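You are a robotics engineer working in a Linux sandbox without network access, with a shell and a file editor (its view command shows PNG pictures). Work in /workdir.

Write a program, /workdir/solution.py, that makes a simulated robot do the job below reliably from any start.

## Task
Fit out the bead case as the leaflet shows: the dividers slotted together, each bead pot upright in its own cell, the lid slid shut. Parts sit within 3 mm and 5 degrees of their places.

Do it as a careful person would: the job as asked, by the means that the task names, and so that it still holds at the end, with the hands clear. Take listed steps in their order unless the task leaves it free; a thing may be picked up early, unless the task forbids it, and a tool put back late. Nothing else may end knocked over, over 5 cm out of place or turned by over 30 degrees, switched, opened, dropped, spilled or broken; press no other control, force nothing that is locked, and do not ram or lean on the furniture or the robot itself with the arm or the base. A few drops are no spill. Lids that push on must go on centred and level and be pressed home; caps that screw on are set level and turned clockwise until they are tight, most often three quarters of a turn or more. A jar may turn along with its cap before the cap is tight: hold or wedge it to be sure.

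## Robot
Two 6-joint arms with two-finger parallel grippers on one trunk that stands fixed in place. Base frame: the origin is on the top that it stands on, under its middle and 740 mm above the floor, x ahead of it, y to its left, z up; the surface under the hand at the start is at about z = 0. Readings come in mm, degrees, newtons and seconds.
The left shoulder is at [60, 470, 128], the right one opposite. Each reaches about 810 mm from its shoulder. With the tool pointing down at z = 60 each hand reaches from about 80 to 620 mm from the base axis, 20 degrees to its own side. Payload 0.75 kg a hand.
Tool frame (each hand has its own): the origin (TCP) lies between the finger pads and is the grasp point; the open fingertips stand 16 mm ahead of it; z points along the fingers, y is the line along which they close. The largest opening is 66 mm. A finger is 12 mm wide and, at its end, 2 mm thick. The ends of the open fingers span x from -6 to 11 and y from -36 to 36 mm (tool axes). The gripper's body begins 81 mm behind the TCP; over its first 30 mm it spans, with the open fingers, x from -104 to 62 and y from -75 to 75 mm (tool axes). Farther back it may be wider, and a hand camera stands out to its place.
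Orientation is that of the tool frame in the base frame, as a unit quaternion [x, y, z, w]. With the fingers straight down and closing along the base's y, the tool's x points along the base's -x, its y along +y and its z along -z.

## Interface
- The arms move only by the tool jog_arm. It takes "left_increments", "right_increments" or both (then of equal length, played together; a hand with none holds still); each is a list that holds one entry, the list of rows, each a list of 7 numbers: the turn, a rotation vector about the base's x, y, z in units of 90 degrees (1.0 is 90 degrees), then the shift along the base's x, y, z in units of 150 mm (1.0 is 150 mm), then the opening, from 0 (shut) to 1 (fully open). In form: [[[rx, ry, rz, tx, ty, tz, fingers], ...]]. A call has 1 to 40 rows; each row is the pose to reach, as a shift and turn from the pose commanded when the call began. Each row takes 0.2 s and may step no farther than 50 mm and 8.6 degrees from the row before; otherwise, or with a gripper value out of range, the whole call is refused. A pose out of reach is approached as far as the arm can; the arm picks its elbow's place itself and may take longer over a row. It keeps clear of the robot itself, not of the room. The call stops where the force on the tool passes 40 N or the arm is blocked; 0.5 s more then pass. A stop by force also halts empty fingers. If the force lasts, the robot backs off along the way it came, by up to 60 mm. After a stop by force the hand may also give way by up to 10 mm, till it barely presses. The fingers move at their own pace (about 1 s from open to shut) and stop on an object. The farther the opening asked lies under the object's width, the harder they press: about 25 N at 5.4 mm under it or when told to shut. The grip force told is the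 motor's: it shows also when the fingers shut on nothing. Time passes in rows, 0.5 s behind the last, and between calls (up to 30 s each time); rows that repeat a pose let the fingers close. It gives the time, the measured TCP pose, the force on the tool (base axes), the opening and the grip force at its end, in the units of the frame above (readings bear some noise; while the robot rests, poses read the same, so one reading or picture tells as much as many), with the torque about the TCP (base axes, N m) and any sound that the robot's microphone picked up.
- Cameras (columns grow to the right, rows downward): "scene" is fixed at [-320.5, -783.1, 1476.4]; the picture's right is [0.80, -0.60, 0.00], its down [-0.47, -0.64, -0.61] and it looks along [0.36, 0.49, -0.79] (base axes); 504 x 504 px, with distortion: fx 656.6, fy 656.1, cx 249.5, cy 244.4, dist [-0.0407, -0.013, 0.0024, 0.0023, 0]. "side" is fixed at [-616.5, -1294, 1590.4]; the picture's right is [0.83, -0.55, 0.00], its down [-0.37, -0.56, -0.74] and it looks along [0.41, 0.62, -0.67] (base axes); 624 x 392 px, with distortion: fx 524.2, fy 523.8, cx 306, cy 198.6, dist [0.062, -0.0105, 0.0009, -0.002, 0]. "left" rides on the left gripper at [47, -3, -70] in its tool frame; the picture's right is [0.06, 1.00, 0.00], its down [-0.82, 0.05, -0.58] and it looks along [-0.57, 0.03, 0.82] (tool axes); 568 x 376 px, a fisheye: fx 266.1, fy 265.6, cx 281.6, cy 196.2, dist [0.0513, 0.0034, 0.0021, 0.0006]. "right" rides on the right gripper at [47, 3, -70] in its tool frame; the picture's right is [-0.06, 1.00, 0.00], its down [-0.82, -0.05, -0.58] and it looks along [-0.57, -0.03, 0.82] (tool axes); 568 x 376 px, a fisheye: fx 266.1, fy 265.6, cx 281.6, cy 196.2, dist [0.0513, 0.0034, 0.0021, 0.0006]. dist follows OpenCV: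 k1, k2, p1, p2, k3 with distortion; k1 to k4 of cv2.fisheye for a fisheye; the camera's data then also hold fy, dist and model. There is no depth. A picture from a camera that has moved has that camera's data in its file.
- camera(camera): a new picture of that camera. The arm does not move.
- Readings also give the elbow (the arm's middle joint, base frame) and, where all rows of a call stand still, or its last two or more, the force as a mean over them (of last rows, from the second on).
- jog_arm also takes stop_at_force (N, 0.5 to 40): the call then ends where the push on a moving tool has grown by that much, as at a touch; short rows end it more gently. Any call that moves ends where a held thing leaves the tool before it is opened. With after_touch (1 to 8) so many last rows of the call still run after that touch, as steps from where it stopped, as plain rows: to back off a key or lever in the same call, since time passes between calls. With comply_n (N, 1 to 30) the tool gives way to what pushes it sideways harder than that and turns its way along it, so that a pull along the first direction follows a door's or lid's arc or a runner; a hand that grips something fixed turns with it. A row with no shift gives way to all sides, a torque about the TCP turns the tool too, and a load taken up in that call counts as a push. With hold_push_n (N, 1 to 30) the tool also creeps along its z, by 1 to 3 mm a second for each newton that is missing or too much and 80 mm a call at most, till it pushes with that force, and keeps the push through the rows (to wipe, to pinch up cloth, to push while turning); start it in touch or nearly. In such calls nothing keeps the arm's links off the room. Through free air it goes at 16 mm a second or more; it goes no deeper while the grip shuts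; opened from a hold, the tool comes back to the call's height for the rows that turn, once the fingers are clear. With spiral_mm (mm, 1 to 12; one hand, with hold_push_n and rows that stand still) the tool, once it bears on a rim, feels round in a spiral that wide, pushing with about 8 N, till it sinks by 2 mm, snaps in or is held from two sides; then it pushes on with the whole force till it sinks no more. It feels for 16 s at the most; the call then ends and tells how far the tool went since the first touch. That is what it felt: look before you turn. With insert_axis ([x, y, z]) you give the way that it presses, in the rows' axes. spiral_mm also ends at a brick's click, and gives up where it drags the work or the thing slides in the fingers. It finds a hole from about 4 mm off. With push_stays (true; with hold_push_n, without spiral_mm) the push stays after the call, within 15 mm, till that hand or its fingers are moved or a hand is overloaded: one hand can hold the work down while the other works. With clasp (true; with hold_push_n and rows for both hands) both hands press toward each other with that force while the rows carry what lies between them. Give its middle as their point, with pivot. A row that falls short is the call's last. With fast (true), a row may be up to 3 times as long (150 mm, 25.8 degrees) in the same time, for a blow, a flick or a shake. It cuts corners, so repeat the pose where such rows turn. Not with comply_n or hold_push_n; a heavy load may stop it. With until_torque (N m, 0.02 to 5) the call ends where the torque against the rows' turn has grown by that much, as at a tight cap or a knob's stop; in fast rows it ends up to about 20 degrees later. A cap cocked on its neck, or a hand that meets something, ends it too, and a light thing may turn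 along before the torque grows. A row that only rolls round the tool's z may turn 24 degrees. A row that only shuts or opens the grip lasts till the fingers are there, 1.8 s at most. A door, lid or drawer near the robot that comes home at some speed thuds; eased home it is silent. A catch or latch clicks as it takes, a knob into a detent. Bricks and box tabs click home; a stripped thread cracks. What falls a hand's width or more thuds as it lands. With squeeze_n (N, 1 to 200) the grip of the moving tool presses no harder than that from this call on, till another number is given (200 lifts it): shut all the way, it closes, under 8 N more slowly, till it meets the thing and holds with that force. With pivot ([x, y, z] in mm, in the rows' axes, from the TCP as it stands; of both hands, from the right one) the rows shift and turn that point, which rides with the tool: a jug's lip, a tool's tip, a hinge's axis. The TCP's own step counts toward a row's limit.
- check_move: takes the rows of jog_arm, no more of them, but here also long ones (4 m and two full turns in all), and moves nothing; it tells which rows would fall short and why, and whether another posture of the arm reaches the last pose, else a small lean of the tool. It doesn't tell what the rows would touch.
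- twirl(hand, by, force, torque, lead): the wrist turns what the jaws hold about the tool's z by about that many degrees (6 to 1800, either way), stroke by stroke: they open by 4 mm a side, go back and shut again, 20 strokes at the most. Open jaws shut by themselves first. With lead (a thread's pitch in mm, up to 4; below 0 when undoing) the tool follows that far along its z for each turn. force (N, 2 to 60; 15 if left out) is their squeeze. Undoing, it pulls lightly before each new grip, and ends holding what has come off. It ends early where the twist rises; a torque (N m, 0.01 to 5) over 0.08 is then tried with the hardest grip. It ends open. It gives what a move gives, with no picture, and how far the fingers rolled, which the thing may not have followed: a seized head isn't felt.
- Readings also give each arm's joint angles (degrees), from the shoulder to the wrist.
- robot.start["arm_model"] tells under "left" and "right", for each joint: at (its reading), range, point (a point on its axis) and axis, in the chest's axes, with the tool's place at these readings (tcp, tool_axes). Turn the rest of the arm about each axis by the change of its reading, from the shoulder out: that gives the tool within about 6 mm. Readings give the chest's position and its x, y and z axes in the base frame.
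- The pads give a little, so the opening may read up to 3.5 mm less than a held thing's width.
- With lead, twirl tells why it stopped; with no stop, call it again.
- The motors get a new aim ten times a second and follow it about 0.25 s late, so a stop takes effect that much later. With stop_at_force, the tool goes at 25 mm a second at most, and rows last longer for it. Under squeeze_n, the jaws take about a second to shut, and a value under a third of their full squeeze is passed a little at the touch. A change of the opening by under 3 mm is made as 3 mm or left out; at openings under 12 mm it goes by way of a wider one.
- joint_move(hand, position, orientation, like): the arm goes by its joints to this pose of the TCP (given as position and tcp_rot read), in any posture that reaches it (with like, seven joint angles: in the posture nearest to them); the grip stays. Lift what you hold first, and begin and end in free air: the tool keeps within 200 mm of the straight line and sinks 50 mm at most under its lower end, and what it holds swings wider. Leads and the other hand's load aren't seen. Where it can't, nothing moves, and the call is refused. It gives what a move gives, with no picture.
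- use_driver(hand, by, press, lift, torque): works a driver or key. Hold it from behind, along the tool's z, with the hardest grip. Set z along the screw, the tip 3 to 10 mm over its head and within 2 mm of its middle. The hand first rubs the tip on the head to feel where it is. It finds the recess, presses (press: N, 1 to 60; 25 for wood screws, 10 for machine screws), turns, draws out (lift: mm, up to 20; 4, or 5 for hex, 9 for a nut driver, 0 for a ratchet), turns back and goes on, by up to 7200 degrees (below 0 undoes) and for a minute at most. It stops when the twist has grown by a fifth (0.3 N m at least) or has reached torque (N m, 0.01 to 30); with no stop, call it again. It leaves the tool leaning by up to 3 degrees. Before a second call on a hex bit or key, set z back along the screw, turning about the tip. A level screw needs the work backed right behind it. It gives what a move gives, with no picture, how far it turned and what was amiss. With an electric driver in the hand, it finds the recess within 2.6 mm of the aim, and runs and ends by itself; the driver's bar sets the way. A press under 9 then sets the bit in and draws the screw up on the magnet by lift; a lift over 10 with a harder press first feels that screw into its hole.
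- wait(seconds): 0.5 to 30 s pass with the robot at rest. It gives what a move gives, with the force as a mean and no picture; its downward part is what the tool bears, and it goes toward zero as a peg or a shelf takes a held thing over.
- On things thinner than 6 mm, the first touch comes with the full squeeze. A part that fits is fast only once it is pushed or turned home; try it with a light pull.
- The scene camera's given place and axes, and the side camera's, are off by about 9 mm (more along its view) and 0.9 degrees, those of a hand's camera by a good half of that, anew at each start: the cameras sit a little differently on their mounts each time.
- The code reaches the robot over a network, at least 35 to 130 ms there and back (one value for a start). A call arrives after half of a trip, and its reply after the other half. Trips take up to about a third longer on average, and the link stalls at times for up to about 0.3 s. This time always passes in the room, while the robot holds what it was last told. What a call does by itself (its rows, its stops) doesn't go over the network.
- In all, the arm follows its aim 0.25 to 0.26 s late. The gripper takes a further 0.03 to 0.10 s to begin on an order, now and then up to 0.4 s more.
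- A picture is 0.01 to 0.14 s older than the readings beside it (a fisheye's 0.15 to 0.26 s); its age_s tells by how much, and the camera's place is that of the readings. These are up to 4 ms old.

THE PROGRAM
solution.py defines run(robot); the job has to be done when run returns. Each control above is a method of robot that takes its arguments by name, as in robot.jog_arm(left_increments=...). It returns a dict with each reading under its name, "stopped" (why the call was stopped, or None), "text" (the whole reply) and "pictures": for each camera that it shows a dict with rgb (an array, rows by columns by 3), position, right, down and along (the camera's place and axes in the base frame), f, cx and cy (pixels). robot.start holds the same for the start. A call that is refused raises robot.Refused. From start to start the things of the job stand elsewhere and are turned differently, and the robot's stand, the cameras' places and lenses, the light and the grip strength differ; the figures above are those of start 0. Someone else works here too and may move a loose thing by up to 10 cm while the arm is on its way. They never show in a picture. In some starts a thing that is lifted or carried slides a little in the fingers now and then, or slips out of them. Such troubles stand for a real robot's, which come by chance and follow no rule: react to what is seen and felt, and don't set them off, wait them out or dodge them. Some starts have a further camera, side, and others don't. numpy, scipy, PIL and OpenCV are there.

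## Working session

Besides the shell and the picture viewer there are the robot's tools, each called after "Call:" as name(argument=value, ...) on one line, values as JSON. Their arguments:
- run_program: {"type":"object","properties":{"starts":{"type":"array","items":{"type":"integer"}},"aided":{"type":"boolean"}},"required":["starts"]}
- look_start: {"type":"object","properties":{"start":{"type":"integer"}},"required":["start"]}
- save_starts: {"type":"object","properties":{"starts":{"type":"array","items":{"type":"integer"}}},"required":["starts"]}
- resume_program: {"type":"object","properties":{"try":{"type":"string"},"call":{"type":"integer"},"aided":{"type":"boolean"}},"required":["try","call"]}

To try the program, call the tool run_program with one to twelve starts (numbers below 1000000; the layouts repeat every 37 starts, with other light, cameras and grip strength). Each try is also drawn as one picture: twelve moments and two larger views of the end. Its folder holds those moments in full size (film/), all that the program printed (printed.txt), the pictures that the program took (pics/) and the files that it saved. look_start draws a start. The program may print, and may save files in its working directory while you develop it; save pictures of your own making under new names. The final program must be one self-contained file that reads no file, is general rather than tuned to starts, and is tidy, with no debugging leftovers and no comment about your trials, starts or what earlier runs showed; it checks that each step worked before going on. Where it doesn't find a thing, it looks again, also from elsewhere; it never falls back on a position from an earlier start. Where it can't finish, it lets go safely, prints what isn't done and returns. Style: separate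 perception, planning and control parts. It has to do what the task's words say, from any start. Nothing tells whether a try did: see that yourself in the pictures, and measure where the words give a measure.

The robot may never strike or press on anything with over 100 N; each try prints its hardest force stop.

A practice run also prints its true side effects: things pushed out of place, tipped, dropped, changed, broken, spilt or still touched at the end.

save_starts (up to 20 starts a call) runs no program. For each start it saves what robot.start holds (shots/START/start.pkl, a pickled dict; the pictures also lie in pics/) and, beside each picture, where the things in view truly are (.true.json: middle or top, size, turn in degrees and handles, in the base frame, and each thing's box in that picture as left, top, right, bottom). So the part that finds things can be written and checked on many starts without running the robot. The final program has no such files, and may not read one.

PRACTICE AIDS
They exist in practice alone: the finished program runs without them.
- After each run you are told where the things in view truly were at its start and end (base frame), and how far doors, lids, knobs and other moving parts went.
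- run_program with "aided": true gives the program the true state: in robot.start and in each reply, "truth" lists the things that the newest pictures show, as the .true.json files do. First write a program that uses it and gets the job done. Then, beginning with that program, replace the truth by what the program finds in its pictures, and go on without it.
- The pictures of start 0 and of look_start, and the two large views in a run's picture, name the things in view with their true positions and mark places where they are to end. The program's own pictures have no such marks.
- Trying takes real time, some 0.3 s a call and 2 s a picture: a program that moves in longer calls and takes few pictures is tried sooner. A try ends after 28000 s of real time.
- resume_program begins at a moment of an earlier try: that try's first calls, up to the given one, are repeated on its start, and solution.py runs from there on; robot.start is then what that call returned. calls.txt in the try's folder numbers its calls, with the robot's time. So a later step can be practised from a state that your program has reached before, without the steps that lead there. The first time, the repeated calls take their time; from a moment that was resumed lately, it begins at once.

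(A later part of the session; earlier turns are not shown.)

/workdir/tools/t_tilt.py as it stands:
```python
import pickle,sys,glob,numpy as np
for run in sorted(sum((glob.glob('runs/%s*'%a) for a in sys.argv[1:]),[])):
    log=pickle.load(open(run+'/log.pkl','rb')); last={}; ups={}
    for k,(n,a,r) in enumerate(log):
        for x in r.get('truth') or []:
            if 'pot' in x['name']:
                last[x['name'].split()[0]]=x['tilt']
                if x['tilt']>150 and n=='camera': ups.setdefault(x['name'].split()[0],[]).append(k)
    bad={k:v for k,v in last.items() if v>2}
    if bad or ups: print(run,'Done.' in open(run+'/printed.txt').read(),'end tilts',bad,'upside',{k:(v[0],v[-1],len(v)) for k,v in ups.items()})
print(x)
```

Call:
run_program(starts=[267,280,283,286,291,294], aided=true)

```text
start 267: the program ran to its end; ended at 2198 s after 761 calls; force stops 0; side effects: none; picture: runs/032_start267/film.png
truly, at the start (base frame, mm): long divider middle [367.0, -255.0, 26.0], turned -90.0 degrees; long divider middle [399.0, -255.0, 26.0], turned -90.0 degrees; short divider middle [431.0, -255.0, 26.0], turned -90.0 degrees; short divider middle [463.0, -255.0, 26.0], turned -90.0 degrees; red bead pot middle [331.0, 161.0, 32.0], turned 158.0 degrees; orange bead pot middle [122.0, 207.0, 18.0], turned -87.0 degrees; yellow bead pot middle [458.0, 261.0, 32.0], turned -172.0 degrees; green bead pot middle [178.0, 389.0, 18.0], turned -173.0 degrees; teal bead pot middle [313.0, 280.0, 32.0], turned -102.0 degrees; blue bead pot middle [205.0, 134.0, 32.0], turned 25.0 degrees; purple bead pot middle [466.0, 17.0, 32.0], turned -91.0 degrees; pink bead pot middle [358.0, 341.0, 32.0], turned 25.0 degrees; white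 bead pot middle [461.0, 350.0, 32.0], turned 2.0 degrees; sliding lid middle [257.0, -255.0, 31.0], turned -90.0 degrees; wooden bead case middle [305.0, -10.0, 41.0], turned -90.0 degrees; green project board middle [325.0, -40.0, 11.0], turned -90.0 degrees
truly, at the end (base frame, mm): long divider middle [278.0, -12.0, 31.0], turned -90.0 degrees; long divider middle [330.0, -12.0, 31.0], turned -90.0 degrees; short divider middle [304.0, 18.0, 31.0], turned 180.0 degrees; short divider middle [304.0, -41.0, 31.0], turned 180.0 degrees; red bead pot middle [357.0, 47.0, 37.0], turned 53.0 degrees; orange bead pot middle [357.0, -12.0, 37.0], turned 42.0 degrees; yellow bead pot middle [357.0, -72.0, 37.0], turned -172.0 degrees; green bead pot middle [305.0, 49.0, 37.0], turned 131.0 degrees; teal bead pot middle [305.0, -12.0, 37.0], turned -102.0 degrees; blue bead pot middle [305.0, -71.0, 37.0], turned 41.0 degrees; purple bead pot middle [252.0, 48.0, 37.0], turned 103.0 degrees; pink bead pot middle [253.0, -13.0, 37.0], turned -10.0 degrees; white bead pot middle [253.0, -71.0, 37.0], turned 17.0 degrees; sliding lid middle [257.0, -255.0, 31.0], turned -90.0 degrees; wooden bead case middle [304.0, -12.0, 41.0], turned -90.0 degrees; green project board middle [325.0, -40.0, 11.0], turned -90.0 degrees
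misled about blue pot board
Trying the blue pot again: the blue pot is the other way up
misled about pink pot cell
real 2805 cpu 854 calls 761

start 280: the program ran to its end; ended at 2185 s after 717 calls; force stops 0; side effects: none; picture: runs/032_start280/film.png
truly, at the start (base frame, mm): long divider middle [367.0, -255.0, 26.0], turned -90.0 degrees; long divider middle [399.0, -255.0, 26.0], turned -90.0 degrees; short divider middle [431.0, -255.0, 26.0], turned -90.0 degrees; short divider middle [463.0, -255.0, 26.0], turned -90.0 degrees; red bead pot middle [444.0, 11.0, 32.0], turned 44.0 degrees; orange bead pot middle [242.0, 337.0, 32.0], turned 26.0 degrees; yellow bead pot middle [385.0, 215.0, 32.0], turned -90.0 degrees; green bead pot middle [186.0, -23.0, 32.0], turned -170.0 degrees; teal bead pot middle [398.0, 272.0, 32.0], turned 77.0 degrees; blue bead pot middle [144.0, 50.0, 20.0], turned -16.0 degrees; purple bead pot middle [441.0, 177.0, 32.0], turned -135.0 degrees; pink bead pot middle [452.0, 349.0, 32.0], turned 35.0 degrees; white bead pot middle [315.0, 275.0, 32.0], turned 69.0 degrees; sliding lid middle [257.0, -255.0, 31.0], turned -90.0 degrees; wooden bead case middle [305.0, -10.0, 41.0], turned -90.0 degrees; green project board middle [325.0, -40.0, 11.0], turned -90.0 degrees
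truly, at the end (base frame, mm): long divider middle [279.0, -11.0, 31.0], turned -90.0 degrees; long divider middle [331.0, -11.0, 31.0], turned -90.0 degrees; short divider middle [305.0, 20.0, 31.0], turned 180.0 degrees; short divider middle [305.0, -41.0, 31.0], turned -180.0 degrees; red bead pot middle [357.0, 49.0, 37.0], turned 28.0 degrees; orange bead pot middle [358.0, -11.0, 37.0], turned -44.0 degrees; yellow bead pot middle [358.0, -71.0, 37.0], turned 104.0 degrees; green bead pot middle [305.0, 49.0, 37.0], turned 115.0 degrees; teal bead pot middle [306.0, -11.0, 37.0], turned 76.0 degrees; blue bead pot middle [305.0, -70.0, 37.0], turned -17.0 degrees; purple bead pot middle [254.0, 49.0, 37.0], turned -136.0 degrees; pink bead pot middle [253.0, -11.0, 37.0], turned 50.0 degrees; white bead pot middle [252.0, -71.0, 37.0], turned -123.0 degrees; sliding lid middle [257.0, -255.0, 31.0], turned -90.0 degrees; wooden bead case middle [305.0, -11.0, 41.0], turned -90.0 degrees; green project board middle [325.0, -40.0, 11.0], turned -90.0 degrees
misled about orange pot cell
Trying the orange pot again: the orange pot is the other way up
Trying the orange pot again: the orange pot sits otherwise in the fingers than planned
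Trying the teal pot again: the teal pot is not in the fingers
misled about white pot board
Trying the white pot again: the white pot is the other way up
Trying the white pot again: the white pot sits otherwise in the fingers than planned
real 2667 cpu 824 calls 717

start 283: the program ran to its end; ended at 2364 s after 643 calls; force stops 0; side effects: none; picture: runs/032_start283/film.png
truly, at the start (base frame, mm): long divider middle [367.0, -255.0, 26.0], turned -90.0 degrees; long divider middle [399.0, -255.0, 26.0], turned -90.0 degrees; short divider middle [431.0, -255.0, 26.0], turned -90.0 degrees; short divider middle [463.0, -255.0, 26.0], turned -90.0 degrees; red bead pot middle [424.0, 69.0, 32.0], turned 172.0 degrees; orange bead pot middle [123.0, 159.0, 18.0], turned 92.0 degrees; yellow bead pot middle [424.0, 189.0, 32.0], turned -10.0 degrees; green bead pot middle [252.0, 223.0, 32.0], turned 18.0 degrees; teal bead pot middle [410.0, 308.0, 32.0], turned -73.0 degrees; blue bead pot middle [169.0, 316.0, 32.0], turned 123.0 degrees; purple bead pot middle [427.0, 128.0, 32.0], turned -40.0 degrees; pink bead pot middle [301.0, 333.0, 32.0], turned 95.0 degrees; white bead pot middle [338.0, 204.0, 32.0], turned 66.0 degrees; sliding lid middle [257.0, -255.0, 31.0], turned -90.0 degrees; wooden bead case middle [305.0, -10.0, 41.0], turned -90.0 degrees; green project board middle [325.0, -40.0, 11.0], turned -90.0 degrees
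truly, at the end (base frame, mm): long divider middle [280.0, -9.0, 31.0], turned -90.0 degrees; long divider middle [332.0, -9.0, 31.0], turned -90.0 degrees; short divider middle [306.0, 21.0, 31.0], turned 180.0 degrees; short divider middle [306.0, -39.0, 31.0], turned -180.0 degrees; red bead pot middle [358.0, 51.0, 37.0], turned -158.0 degrees; orange bead pot middle [358.0, -9.0, 37.0], turned -134.0 degrees; yellow bead pot middle [358.0, -69.0, 37.0], turned 96.0 degrees; green bead pot middle [306.0, 51.0, 37.0], turned -12.0 degrees; teal bead pot middle [306.0, -9.0, 37.0], turned -72.0 degrees; blue bead pot middle [306.0, -69.0, 37.0], turned -42.0 degrees; purple bead pot middle [254.0, 50.0, 37.0], turned -39.0 degrees; pink bead pot middle [255.0, -9.0, 37.0], turned 125.0 degrees; white bead pot middle [253.0, -69.0, 37.0], turned -96.0 degrees; sliding lid middle [257.0, -255.0, 31.0], turned -90.0 degrees
misled about yellow pot board
Trying the yellow pot again: the yellow pot is the other way up
misled about white pot cell
Trying the white pot again: no hand can bring the white pot to its place
Trying the white pot again: no hand can bring the white pot to its place
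Trying the white pot again: no hand can bring the white pot to its place
Trying the white pot again: no hand can bring the white pot to its place
Trying the white pot again: no hand can bring the white pot to its place
Trying the white pot again: no hand can bring the white pot to its place
Trying the white pot again: no hand can bring the white pot to its place
Trying the white pot again: no hand can bring the white pot to its place
Trying the white pot again: no hand can bring the white pot to its place
Trying the white pot again: no hand can bring the white pot to its place
Trying the white pot again: no hand can bring the white pot to its place
Trying the white pot again: no hand can bring the white pot to its place
Trying the white pot again: no hand can bring the white pot to its place
Trying the white pot again: no hand can bring the white pot to its place
Giving up: the white pot cannot be brought to its place
Not done: white pot, lid
real 3146 cpu 1200 calls 643

start 286: the program ran to its end; ended at 2009 s after 759 calls; force stops 0; side effects: none; picture: runs/032_start286/film.png
truly, at the start (base frame, mm): long divider middle [367.0, -155.0, 26.0], turned -90.0 degrees; long divider middle [399.0, -155.0, 26.0], turned -90.0 degrees; short divider middle [431.0, -155.0, 26.0], turned -90.0 degrees; short divider middle [463.0, -155.0, 26.0], turned -90.0 degrees; red bead pot middle [467.0, 164.0, 32.0], turned -179.0 degrees; orange bead pot middle [188.0, 409.0, 32.0], turned 35.0 degrees; yellow bead pot middle [460.0, 370.0, 32.0], turned 81.0 degrees; green bead pot middle [244.0, 226.0, 32.0], turned -134.0 degrees; teal bead pot middle [373.0, 500.0, 18.0], turned -3.0 degrees; blue bead pot middle [130.0, 51.0, 18.0], turned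 90.0 degrees; purple bead pot middle [462.0, 32.0, 32.0], turned -39.0 degrees; pink bead pot middle [296.0, 443.0, 32.0], turned -150.0 degrees; white bead pot middle [280.0, 293.0, 32.0], turned -2.0 degrees; sliding lid middle [257.0, -155.0, 31.0], turned -90.0 degrees; wooden bead case middle [305.0, 90.0, 41.0], turned -90.0 degrees; green project board middle [325.0, 60.0, 11.0], turned -90.0 degrees
truly, at the end (base frame, mm): long divider middle [279.0, 86.0, 31.0], turned -90.0 degrees; long divider middle [331.0, 86.0, 31.0], turned -90.0 degrees; short divider middle [305.0, 116.0, 31.0], turned 0.0 degrees; short divider middle [305.0, 56.0, 31.0], turned 0.0 degrees; red bead pot middle [356.0, 147.0, 37.0], turned -15.0 degrees; orange bead pot middle [358.0, 86.0, 37.0], turned 51.0 degrees; yellow bead pot middle [356.0, 27.0, 37.0], turned -128.0 degrees; green bead pot middle [305.0, 146.0, 37.0], turned -163.0 degrees; teal bead pot middle [304.0, 86.0, 37.0], turned 177.0 degrees; blue bead pot middle [305.0, 25.0, 37.0], turned -123.0 degrees; purple bead pot middle [253.0, 145.0, 37.0], turned -174.0 degrees; pink bead pot middle [253.0, 85.0, 37.0], turned -152.0 degrees; white bead pot middle [254.0, 26.0, 37.0], turned 29.0 degrees; sliding lid middle [257.0, -155.0, 31.0], turned -90.0 degrees; wooden bead case middle [305.0, 86.0, 41.0], turned -90.0 degrees; green project board middle [325.0, 60.0, 11.0], turned -90.0 degrees
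misled about yellow pot cell
misled about pink pot board
Trying the pink pot again: the pink pot is the other way up
real 2524 cpu 699 calls 759

start 291: the program ran to its end; ended at 1843 s after 621 calls; force stops 0; side effects: none; picture: runs/032_start291/film.png
truly, at the start (base frame, mm): long divider middle [367.0, -205.0, 26.0], turned -90.0 degrees; long divider middle [399.0, -205.0, 26.0], turned -90.0 degrees; short divider middle [431.0, -205.0, 26.0], turned -90.0 degrees; short divider middle [463.0, -205.0, 26.0], turned -90.0 degrees; red bead pot middle [316.0, 205.0, 32.0], turned -40.0 degrees; orange bead pot middle [222.0, 365.0, 32.0], turned 31.0 degrees; yellow bead pot middle [474.0, 277.0, 32.0], turned -110.0 degrees; green bead pot middle [114.0, 248.0, 18.0], turned 90.0 degrees; teal bead pot middle [367.0, 369.0, 32.0], turned 76.0 degrees; blue bead pot middle [174.0, 162.0, 32.0], turned -139.0 degrees; purple bead pot middle [420.0, 199.0, 32.0], turned -62.0 degrees; pink bead pot middle [425.0, 360.0, 32.0], turned -27.0 degrees; white bead pot middle [293.0, 460.0, 18.0], turned 0.0 degrees; sliding lid middle [257.0, -205.0, 31.0], turned -90.0 degrees; wooden bead case middle [305.0, 40.0, 41.0], turned -90.0 degrees; green project board middle [325.0, 10.0, 11.0], turned -90.0 degrees
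truly, at the end (base frame, mm): long divider middle [279.0, 40.0, 31.0], turned -90.0 degrees; long divider middle [331.0, 40.0, 31.0], turned -90.0 degrees; short divider middle [305.0, 70.0, 31.0], turned 0.0 degrees; short divider middle [305.0, 10.0, 31.0], turned 180.0 degrees; red bead pot middle [357.0, 100.0, 37.0], turned -116.0 degrees; orange bead pot middle [357.0, 40.0, 37.0], turned 60.0 degrees; yellow bead pot middle [357.0, -21.0, 37.0], turned -125.0 degrees; green bead pot middle [304.0, 100.0, 37.0], turned -38.0 degrees; teal bead pot middle [306.0, 40.0, 37.0], turned 46.0 degrees; blue bead pot middle [305.0, -21.0, 37.0], turned -154.0 degrees; purple bead pot middle [253.0, 100.0, 37.0], turned -47.0 degrees; pink bead pot middle [253.0, 39.0, 37.0], turned -27.0 degrees; white bead pot middle [253.0, -20.0, 37.0], turned -48.0 degrees; sliding lid middle [257.0, -205.0, 31.0], turned -90.0 degrees; wooden bead case middle [305.0, 40.0, 41.0], turned -90.0 degrees; green project board middle [325.0, 10.0, 11.0], turned -90.0 degrees
misled about green pot cell
Trying the green pot again: the green pot is the other way up
misled about white pot board
Trying the white pot again: the white pot is the other way up
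real 2386 cpu 706 calls 621

start 294: the program ran to its end; ended at 2175 s after 727 calls; force stops 0; side effects: none; picture: runs/032_start294/film.png
truly, at the start (base frame, mm): long divider middle [367.0, -255.0, 26.0], turned -90.0 degrees; long divider middle [399.0, -255.0, 26.0], turned -90.0 degrees; short divider middle [431.0, -255.0, 26.0], turned -90.0 degrees; short divider middle [463.0, -255.0, 26.0], turned -90.0 degrees; red bead pot middle [448.0, 12.0, 32.0], turned -77.0 degrees; orange bead pot middle [177.0, -31.0, 32.0], turned -155.0 degrees; yellow bead pot middle [282.0, 258.0, 32.0], turned 106.0 degrees; green bead pot middle [198.0, 184.0, 32.0], turned -6.0 degrees; teal bead pot middle [526.0, 224.0, 18.0], turned 88.0 degrees; blue bead pot middle [132.0, 273.0, 20.0], turned -169.0 degrees; purple bead pot middle [448.0, 124.0, 32.0], turned 159.0 degrees; pink bead pot middle [296.0, 405.0, 18.0], turned 6.0 degrees; white bead pot middle [374.0, 300.0, 32.0], turned 132.0 degrees; sliding lid middle [257.0, -255.0, 31.0], turned -90.0 degrees; wooden bead case middle [305.0, -10.0, 41.0], turned -90.0 degrees; green project board middle [325.0, -40.0, 11.0], turned -90.0 degrees
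truly, at the end (base frame, mm): long divider middle [279.0, -9.0, 31.0], turned -90.0 degrees; long divider middle [331.0, -9.0, 31.0], turned -90.0 degrees; short divider middle [305.0, 21.0, 31.0], turned -180.0 degrees; short divider middle [304.0, -39.0, 31.0], turned -180.0 degrees; red bead pot middle [357.0, 51.0, 37.0], turned -77.0 degrees; orange bead pot middle [357.0, -10.0, 37.0], turned 26.0 degrees; yellow bead pot middle [358.0, -70.0, 37.0], turned 117.0 degrees; green bead pot middle [306.0, 50.0, 37.0], turned -36.0 degrees; teal bead pot middle [306.0, -10.0, 37.0], turned 138.0 degrees; blue bead pot middle [306.0, -69.0, 37.0], turned -9.0 degrees; purple bead pot middle [254.0, 51.0, 37.0], turned -127.0 degrees; pink bead pot middle [253.0, -9.0, 37.0], turned 131.0 degrees; white bead pot middle [253.0, -70.0, 37.0], turned -177.0 degrees; sliding lid middle [257.0, -255.0, 31.0], turned -90.0 degrees; wooden bead case middle [305.0, -9.0, 41.0], turned -90.0 degrees; green project board middle [325.0, -40.0, 11.0], turned -90.0 degrees
misled about orange pot cell
misled about white pot board
Trying the white pot again: the white pot is the other way up
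real 2745 cpu 846 calls 727
```

```bash
cd /workdir && export OMP_NUM_THREADS=1 && ls && python3 tools/t_tilt.py 032 2>&1 | tail -20; ls -d tries/032* runs/032* 2>/dev/null
```

```text
__pycache__
exp
pics
runs
shots
solution.py
src
start0
tools
view
runs/032_start267 False end tilts {} upside {'blue': (444, 465, 7), 'pink': (613, 680, 17)}
runs/032_start280 False end tilts {} upside {'orange': (310, 374, 19), 'white': (620, 644, 7)}
runs/032_start283 False end tilts {'white': 180} upside {'yellow': (374, 395, 7), 'white': (583, 642, 22)}
runs/032_start286 False end tilts {} upside {'yellow': (429, 476, 12), 'pink': (671, 693, 7)}
runs/032_start291 False end tilts {} upside {'green': (346, 412, 19), 'white': (542, 561, 8)}
runs/032_start294 False end tilts {} upside {'orange': (324, 386, 18), 'white': (641, 664, 7)}
{'name': 'green project board', 'centre': [325.0, -40.0, 11.0], 'size': [800.0, 320.0, 22.0], 'yaw': -90.0, 'tilt': 0, 'foot_top_z': [0.0, 22.0]}
runs/032_start267
runs/032_start280
runs/032_start283
runs/032_start286
runs/032_start291
runs/032_start294
```

```bash
cd /workdir; cat tools/tr.sh; cat tools/t_end.py; cat tools/sheet.py; cat view/end030.txt
```

```text
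#!/bin/bash
# tr.sh run from to : compact trace
awk -v a=${2:-0} -v b=${3:-99999} '$1+0>=a && $1+0<=b || $1+0==0' /workdir/runs/$1/trace.txt | sed -E 's/ t *[0-9]+ c *[0-9]+ +/ /; s/long divider /LD/g; s/short divider /SD/g; s/ F\[.*\]$//; s/-0\.0([] ])/0\1/g; s/([ []) *0\.0([] ])/\10\2/g' | cut -c1-175
"""Offsets from the reported true end places. Each line: start, 2 long, 2 short, 9 pots, lid as x,y."""
import sys, numpy as np
for line in open(sys.argv[1]):
    if not line.strip(): continue
    s,*r=line.split(); p=np.array([[float(v) for v in t.split(',')] for t in r])
    L,S,P,lid=p[:2],p[2:4],p[4:13],p[13]
    c=p[:4].mean(0)
    L=L[np.argsort(-L[:,0])]-c-[[26,0],[-26,0]]; S=S[np.argsort(-S[:,1])]-c-[[0,30],[0,-30]]
    P=P-c-[[x,y] for x in (52,0,-52) for y in (60,0,-60)]
    n=lambda a: np.linalg.norm(a,axis=-1)
    print(s,'centre',c,'div %.1f'%max(n(L).max(),n(S).max()),'pots max %.1f (no %d) median %.1f'%(n(P).max(),n(P).argmax(),np.median(n(P))),'mean',P.mean(0).round(1),'lid %.1f'%n(lid-c-[0,-4]))
import sys,glob,cv2,numpy as np,os
d=sys.argv[1]; ims=[]
for n in sys.argv[2:]:
    f=glob.glob(f'{d}/pics/{int(n):03d}_*.png')[0]
    im=cv2.resize(cv2.imread(f),(426,282),interpolation=cv2.INTER_AREA); cv2.putText(im,f.split('/')[-1],(5,15),0,0.5,(0,255,255),1); ims.append(im)
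while len(ims)%3: ims.append(ims[0]*0)
if os.path.exists('/workdir/view/a.png'): os.remove('/workdir/view/a.png')
cv2.imwrite('/workdir/view/a.png',np.vstack([np.hstack(ims[i:i+3]) for i in range(0,len(ims),3)]))
224 279,-12 331,-12 305,18 305,-42 357,47 356,-12 357,-73 306,47 305,-13 304,-73 254,47 253,-12 252,-72 305,-16
230 331,-9 279,-9 305,21 305,-39 357,50 357,-9 357,-68 305,50 306,-8 305,-70 253,50 255,-11 254,-70 306,-13
233 331,-11 279,-11 305,19 305,-40 357,50 358,-11 358,-71 306,48 307,-12 306,-71 254,49 254,-12 255,-72 306,-15
238 279,91 331,91 305,121 306,61 358,151 359,92 358,31 306,150 306,91 306,31 254,150 254,90 255,31 306,87
239 331,89 279,89 305,119 305,59 356,148 356,89 357,28 305,149 305,89 305,28 253,150 253,89 252,29 305,85
241 330,40 278,40 305,10 305,70 357,99 358,39 356,-20 305,99 306,39 305,-21 252,101 254,40 253,-20 305,36
246 280,-9 332,-9 305,-39 306,21 358,51 359,-9 359,-70 306,50 307,-9 306,-69 255,51 254,-10 254,-69 306,-13
248 278,-11 330,-11 304,19 304,-41 358,50 357,-10 357,-71 305,47 306,-11 306,-71 254,49 254,-12 255,-72 305,-15
250 279,39 330,39 304,69 304,9 358,99 355,37 356,-21 305,99 305,38 305,-22 253,99 253,38 252,-21 305,35
251 332,-8 280,-8 306,22 306,-38 358,52 359,-9 358,-69 307,51 306,-8 305,-68 255,51 254,-8 253,-68 306,-12
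252 279,-10 331,-9 305,-39 305,21 358,51 358,-9 357,-70 306,49 306,-10 306,-69 251,51 254,-9 254,-71 306,-13
253 330,-12 278,-12 304,18 304,-42 357,49 357,-12 356,-72 305,48 305,-12 305,-72 252,49 253,-12 253,-73 305,-16
```

```bash
cd /workdir && tools/tr.sh 032_start283 570 700 | cut -c1-170 | head -150
```

```text
570 slide l to[438 290 111] miss[0.4 1.2] gap46.3
571 see case None l- [0 -18.8 30.5 -0.2] TRUE[305 -9 41] yaw0
571 see white pot 0.45 l0.45,l0.45 [124.6 311.5 18.3] ax[26.9 -50.6] TRUE[124 312 18] yaw-61 tilt90
573 travel l at[420 339 109] q[18 1 113 7 52 -15] gap66.0
574 adopt white pot 0.58 2 [124.8 311.2 17.4] ax[28.5 -49.7]
574 cap 9.7
574 ROUTE white pot left grip[0.77 0.00 0.64] take(c0.23 gap57 room12.5) to[411 282 32] lean180 leave(c0.09 gap45 room14.2)
575 travel l at[418 325 109] q[7 -2 125 50 41 -84] gap57.0
576 see white pot 0.62 l0.62,l0.60 [124.5 310.8 16.9] ax[28.4 -49.8] TRUE[124 312 18] yaw-61 tilt90
576 mottle white pot 4.46 bottom d148
577 slide l to[418 323 70] miss[0.5 -0.2] gap57.0
578 see white pot 0.51 l0.51,l0.50 [124.4 310.7 17.3] ax[28.1 -49.9] TRUE[124 312 18] yaw-61 tilt90
578 mottle white pot 4.11 bottom d121
579 slide l to[418 323 41] miss[0.9 0.3] gap57.0
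580 fingers 0 -> 34.3
581 slide l to[418 323 111] miss[1.5 -1.6] gap34.3
582 travel l at[414 269 118] q[42 40 64 -27 117 -36] gap34.3
583 see case None l- [0 -18.8 30.5 -0.1] TRUE[305 -9 41] yaw0
583 see white pot 0.62 l0.62,l0.62 [107.9 283.4 90.4] ax[-0.7 1.5] TRUE[108 285 91] yaw-67 tilt180
583 mottle white pot 5.34 bottom d104
584 slide l to[414 271 78] miss[1.3 -1.1] gap34.3
585 see case None l- [0 -18.8 30.5 -0.1] TRUE[305 -9 41] yaw0
585 see white pot 0.69 l0.69,l0.70 [107.9 283.6 49.3] ax[-0.3 0] TRUE[108 285 50] yaw-67 tilt178
585 mottle white pot 5.36 bottom d104
586 slide l to[414 271 77] miss[0.4 -1.7] gap34.3
587 slide l to[414 271 52] miss[0.9 -1.1] gap34.3
588 slide l to[414 271 52] miss[0.5 -0.9] gap34.3
589 slide l to[414 271 46] miss[0.1 0.8] gap34.3
590 fingers 45 -> 45.3
591 slide l to[414 271 115] miss[0.2 0.1] gap45.3
592 see case None l- [0 -18.8 30.5 -0.1] TRUE[305 -9 41] yaw0
592 see white pot 0.81 l0.81 [108.5 284.8 20.1] ax[0.1 0] TRUE[109 286 20] yaw-66 tilt180
592 mottle white pot 4.89 bottom d170
592 ROUTE white pot left grip[0.26 0.00 0.97] take(c0.00 gap57 room31.5) to[256 -65 37] lean180 leave(c0.50 gap45 room2.0)
593 travel l at[418 278 127] q[28 22 80 1 92 -0] gap57.3
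594 see white pot 0.79 l0.79 [108.4 285.3 20.1] ax[0.1 0] TRUE[109 286 20] yaw-66 tilt180
594 mottle white pot 4.95 bottom d178
595 slide l to[417 279 75] miss[1.4 2.2] gap57.3
596 slide l to[417 279 75] miss[0.7 -0.2] gap57.3
597 see white pot 0.77 l0.77 [108.5 285.4 19.9] ax[0.1 0] TRUE[109 286 20] yaw-66 tilt180
597 mottle white pot 5.85 bottom d128
598 slide l to[417 279 59] miss[0.8 0.3] gap57.3
599 fingers 0 -> 34.2
600 slide l to[417 278 128] miss[0.5 -0.9] gap34.2
601 travel l at[262 -62 126] q[64 50 31 17 97 98] gap34.2
602 see white pot 0.79 l0.79 [-51.8 -59.8 85.5] ax[-1.0 -0.4] TRUE[-51 -60 86] yaw-6 tilt180
602 mottle white pot 5.57 bottom d113
603 slide l to[261 -62 96] miss[0.5 -2.0] gap34.2
604 see white pot 0.79 l0.79 [-52.0 -59.9 53.1] ax[0.1 0.1] TRUE[-51 -60 54] yaw-6 tilt179
604 mottle white pot 5.51 bottom d113
605 slide l to[261 -62 71] miss[1.0 0.1] gap34.2
606 slide l to[261 -62 71] miss[0.7 -1.4] gap34.2
607 slide l to[261 -62 65] miss[2.1 0.5] gap34.2
608 slide l to[261 -62 65] miss[0.7 0.8] gap34.2
609 fingers 45 -> 45.2
610 slide l to[260 -61 129] miss[1.0 1.4] gap45.2
611 see white pot 0.82 l0.82 [-52.0 -59.7 25.3] ax[0 0] TRUE[-52 -60 25] yaw-6 tilt180
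611 mottle white pot 5.14 bottom d176
611 === MISLED white pot
611 === FIT white pot
612 travel l at[325 440 279] q[8 -16 97 -0 99 8] gap66.0
613 travel r at[232 -135 170] q[44 5 103 37 82 32] gap66.0
614 adopt white pot 0.69 114 [-48.7 -51.4 8.6] ax[-1.3 -0.3]
614 PRINT Trying the white pot again: no hand can bring the white pot to its place
615 travel r at[251 -12 155] q[68 26 68 -3 85 -1] gap66.0
616 see red pot 0.69 r0.69,r0.70 [51.5 59.4 24.9] ax[0 0] TRUE[53 60 25] yaw-68 tilt0
616 see orange pot 0.72 r0.72,r0.74 [52.1 -0.1 25.1] ax[0 0] TRUE[53 0 25] yaw-44 tilt0
616 see yellow pot 0.78 r0.78 [51.6 -60.1 25.0] ax[0 0.0] TRUE[53 -60 25] yaw186 tilt0
616 see green pot 0.72 r0.72,r0.74 [-0.4 60.2 24.9] ax[0 -0.1] TRUE[1 60 25] yaw78 tilt0
616 see teal pot 0.74 r0.74 [-0.4 -0.5 25.2] ax[0.1 0] TRUE[1 0 25] yaw18 tilt0
616 see blue pot 0.77 r0.77 [-0.3 -60.2 25.0] ax[0 0.0] TRUE[1 -60 25] yaw48 tilt0
616 see purple pot 0.65 r0.65,r0.65 [-52.2 58.7 25.1] ax[0 0.0] TRUE[-51 59 25] yaw51 tilt0
616 see pink pot 0.68 r0.68,r0.68 [-51.2 -0.2 25.2] ax[0.1 0] TRUE[-50 0 25] yaw215 tilt0
616 PRINT Trying the white pot again: no hand can bring the white pot to its place
617 travel r at[255 -61 170] q[69 -1 111 -21 38 166] gap66.0
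618 see red pot 0.78 r0.78 [51.4 59.4 24.9] ax[0 0.0] TRUE[53 60 25] yaw-68 tilt0
618 see orange pot 0.76 r0.76 [52.1 -0.1 25.2] ax[0 0] TRUE[53 0 25] yaw-44 tilt0
618 see yellow pot 0.80 r0.80 [51.6 -60.2 25.0] ax[0 0] TRUE[53 -60 25] yaw186 tilt0
618 see green pot 0.71 r0.71,r0.73 [-0.4 60.0 24.7] ax[0 -0.1] TRUE[1 60 25] yaw78 tilt0
618 see teal pot 0.75 r0.75 [-0.4 -0.6 25.2] ax[0.1 0] TRUE[1 0 25] yaw18 tilt0
618 see blue pot 0.79 r0.79 [-0.4 -60.2 25.0] ax[0.1 0] TRUE[1 -60 25] yaw48 tilt0
618 see purple pot 0.64 r0.64,r0.66 [-52.2 58.5 25.0] ax[0 0.1] TRUE[-51 59 25] yaw51 tilt0
618 see pink pot 0.76 r0.76 [-51.2 -0.3 25.2] ax[0.1 0.1] TRUE[-50 0 25] yaw215 tilt0
618 PRINT Trying the white pot again: no hand can bring the white pot to its place
620 travel r at[350 -1 141] q[47 45 42 30 98 -142] gap66.0
621 see red pot 0.69 r0.69,r0.68 [51.6 59.4 24.8] ax[0.1 0.1] TRUE[53 60 25] yaw-68 tilt0
621 see orange pot 0.62 r0.62,r0.66 [52.6 0 24.8] ax[0 0] TRUE[53 0 25] yaw-44 tilt0
621 see yellow pot 0.48 r0.48,r0.53 [52.0 -60.0 24.7] ax[0 0] TRUE[53 -60 25] yaw186 tilt0
621 see green pot 0.61 r0.61,r0.61 [-0.4 59.8 24.8] ax[0.1 -0.1] TRUE[1 60 25] yaw78 tilt0
621 see teal pot 0.59 r0.59,r0.60 [-0.1 -0.7 24.8] ax[0.1 0.1] TRUE[1 0 25] yaw18 tilt0
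621 see blue pot 0.42 r0.25,r0.42 [-1.4 -59.6 25.1] ax[0.1 -0.1] TRUE[1 -60 25] yaw48 tilt0
621 see purple pot 0.62 r0.62,r0.63 [-52.1 58.5 25.0] ax[0 0.1] TRUE[-51 59 25] yaw51 tilt0
621 see pink pot 0.63 r0.63,r0.63 [-51.1 -0.3 24.9] ax[0.1 0.1] TRUE[-50 0 25] yaw215 tilt0
621 PRINT Trying the white pot again: no hand can bring the white pot to its place
623 travel r at[234 20 133] q[77 34 60 -19 89 131] gap66.0
624 see red pot 0.71 r0.71,r0.71 [51.5 59.3 24.9] ax[0.1 0.1] TRUE[53 60 25] yaw-68 tilt0
624 see orange pot 0.72 r0.72 [52.5 -0.1 24.8] ax[0 0] TRUE[53 0 25] yaw-44 tilt0
624 see yellow pot 0.72 r0.72 [51.9 -60.2 24.7] ax[0 0] TRUE[53 -60 25] yaw186 tilt0
624 see green pot 0.65 r0.65,r0.65 [-0.4 59.6 24.8] ax[0.1 0] TRUE[1 60 25] yaw78 tilt0
624 see teal pot 0.71 r0.71,r0.71 [-0.2 -0.8 24.8] ax[0.1 0.1] TRUE[1 0 25] yaw18 tilt0
624 see blue pot 0.70 r0.70,r0.72 [-1.1 -59.6 25.4] ax[0.1 -0.1] TRUE[1 -60 25] yaw48 tilt0
624 see purple pot 0.59 r0.59,r0.60 [-52.3 58.6 24.9] ax[0 0.1] TRUE[-51 59 25] yaw51 tilt0
624 see pink pot 0.62 r0.62,r0.63 [-51.2 -0.2 24.8] ax[0.1 0.1] TRUE[-50 0 25] yaw215 tilt0
624 PRINT Trying the white pot again: no hand can bring the white pot to its place
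625 travel r at[274 -22 125] q[67 20 84 -8 66 9] gap66.0
626 see red pot 0.74 r0.74 [51.6 59.4 24.9] ax[0.1 0.1] TRUE[53 60 25] yaw-68 tilt0
626 see orange pot 0.71 r0.71,r0.72 [52.5 -0.1 24.7] ax[0 0] TRUE[53 0 25] yaw-44 tilt0
626 see yellow pot 0.77 r0.77 [51.9 -60.2 24.7] ax[0 0.0] TRUE[53 -60 25] yaw186 tilt0
626 see green pot 0.69 r0.69,r0.68 [-0.4 59.6 24.9] ax[0.1 0] TRUE[1 60 25] yaw78 tilt0
626 see teal pot 0.73 r0.73 [-0.2 -0.7 24.8] ax[0.2 0.1] TRUE[1 0 25] yaw18 tilt0
626 see blue pot 0.67 r0.67,r0.71 [-0.8 -60.0 25.4] ax[0.2 -0.1] TRUE[1 -60 25] yaw48 tilt0
626 see purple pot 0.49 r0.49,r0.51 [-52.2 58.5 24.9] ax[0.1 0.1] TRUE[-51 59 25] yaw51 tilt0
626 see pink pot 0.61 r0.61,r0.66 [-51.1 -0.2 24.8] ax[0.2 0.2] TRUE[-50 0 25] yaw215 tilt0
626 PRINT Trying the white pot again: no hand can bring the white pot to its place
627 travel r at[233 -2 145] q[76 14 93 -21 54 146] gap66.0
628 see red pot 0.75 r0.75 [51.5 59.4 24.9] ax[0 0.1] TRUE[53 60 25] yaw-68 tilt0
628 see orange pot 0.77 r0.77 [52.4 -0.2 24.8] ax[0 0] TRUE[53 0 25] yaw-44 tilt0
628 see yellow pot 0.79 r0.79 [51.8 -60.3 24.7] ax[0 0.0] TRUE[53 -60 25] yaw186 tilt0
628 see green pot 0.65 r0.65,r0.66 [-0.3 59.4 24.9] ax[0.1 0.1] TRUE[1 60 25] yaw78 tilt0
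628 see teal pot 0.75 r0.75 [-0.3 -0.9 24.9] ax[0.2 0.2] TRUE[1 0 25] yaw18 tilt0
628 see blue pot 0.70 r0.70,r0.68 [-0.9 -60.0 25.4] ax[0.2 -0.2] TRUE[1 -60 25] yaw48 tilt0
628 see purple pot 0.58 r0.58,r0.56 [-52.2 58.4 24.9] ax[0.1 0.2] TRUE[-51 59 25] yaw51 tilt0
628 see pink pot 0.70 r0.70,r0.71 [-51.2 -0.3 24.8] ax[0.2 0.2] TRUE[-50 0 25] yaw215 tilt0
628 PRINT Trying the white pot again: no hand can bring the white pot to its place
629 travel r at[267 -95 139] q[49 -2 121 47 35 74] gap66.0
630 see red pot 0.79 r0.79 [51.5 59.4 24.9] ax[0 0.1] TRUE[53 60 25] yaw-68 tilt0
630 see orange pot 0.77 r0.77 [52.3 0 24.8] ax[0 -0.1] TRUE[53 0 25] yaw-44 tilt0
630 see yellow pot 0.71 r0.71,r0.72 [51.8 -60.2 24.7] ax[0 0.0] TRUE[53 -60 25] yaw186 tilt0
630 see green pot 0.79 r0.79 [-0.4 59.4 24.9] ax[0 0.1] TRUE[1 60 25] yaw78 tilt0
630 see teal pot 0.71 r0.71,r0.71 [-0.4 -0.9 24.9] ax[0.2 0.2] TRUE[1 0 25] yaw18 tilt0
630 see blue pot 0.69 r0.69,r0.72 [-0.7 -60.3 25.3] ax[0.2 -0.2] TRUE[1 -60 25] yaw48 tilt0
630 see purple pot 0.58 r0.58,r0.61 [-52.2 58.4 24.9] ax[0.1 0.2] TRUE[-51 59 25] yaw51 tilt0
630 see pink pot 0.64 r0.64,r0.66 [-51.1 -0.3 24.8] ax[0.2 0.2] TRUE[-50 0 25] yaw215 tilt0
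630 PRINT Trying the white pot again: no hand can bring the white pot to its place
631 travel r at[281 -58 178] q[70 13 86 -22 73 43] gap66.0
632 see red pot 0.80 r0.80 [51.5 59.4 24.9] ax[0 0.1] TRUE[53 60 25] yaw-68 tilt0
632 see orange pot 0.79 r0.79 [52.2 0 24.8] ax[0.1 -0.1] TRUE[53 0 25] yaw-44 tilt0
632 see yellow pot 0.80 r0.80 [51.8 -60.3 24.7] ax[0.1 0.1] TRUE[53 -60 25] yaw186 tilt0
632 see green pot 0.70 r0.70,r0.71 [-0.4 59.5 24.9] ax[0 0.1] TRUE[1 60 25] yaw78 tilt0
632 see teal pot 0.79 r0.79 [-0.3 -0.8 24.9] ax[0.3 0.2] TRUE[1 0 25] yaw18 tilt0
632 see blue pot 0.75 r0.75 [-0.7 -60.3 25.3] ax[0.3 -0.2] TRUE[1 -60 25] yaw48 tilt0
632 see purple pot 0.63 r0.63,r0.64 [-52.2 58.4 24.9] ax[0.1 0.2] TRUE[-51 59 25] yaw51 tilt0
632 see pink pot 0.64 r0.64,r0.63 [-51.1 -0.2 24.8] ax[0.3 0.2] TRUE[-50 0 25] yaw215 tilt0
632 PRINT Trying the white pot again: no hand can bring the white pot to its place
633 travel r at[276 -10 132] q[64 23 77 0 71 -2] gap66.0
634 see red pot 0.77 r0.77 [51.5 59.4 24.9] ax[0.1 0] TRUE[53 60 25] yaw-68 tilt0
634 see orange pot 0.66 r0.66,r0.66 [52.2 0.2 24.8] ax[0.1 -0.2] TRUE[53 0 25] yaw-44 tilt0
634 see yellow pot 0.75 r0.75 [51.7 -60.3 24.8] ax[0.1 0.2] TRUE[53 -60 25] yaw186 tilt0
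634 see green pot 0.65 r0.65,r0.66 [-0.5 59.5 24.9] ax[0.1 0.1] TRUE[1 60 25] yaw78 tilt0
634 see teal pot 0.74 r0.74 [-0.3 -0.7 24.9] ax[0.3 0.2] TRUE[1 0 25] yaw18 tilt0
```

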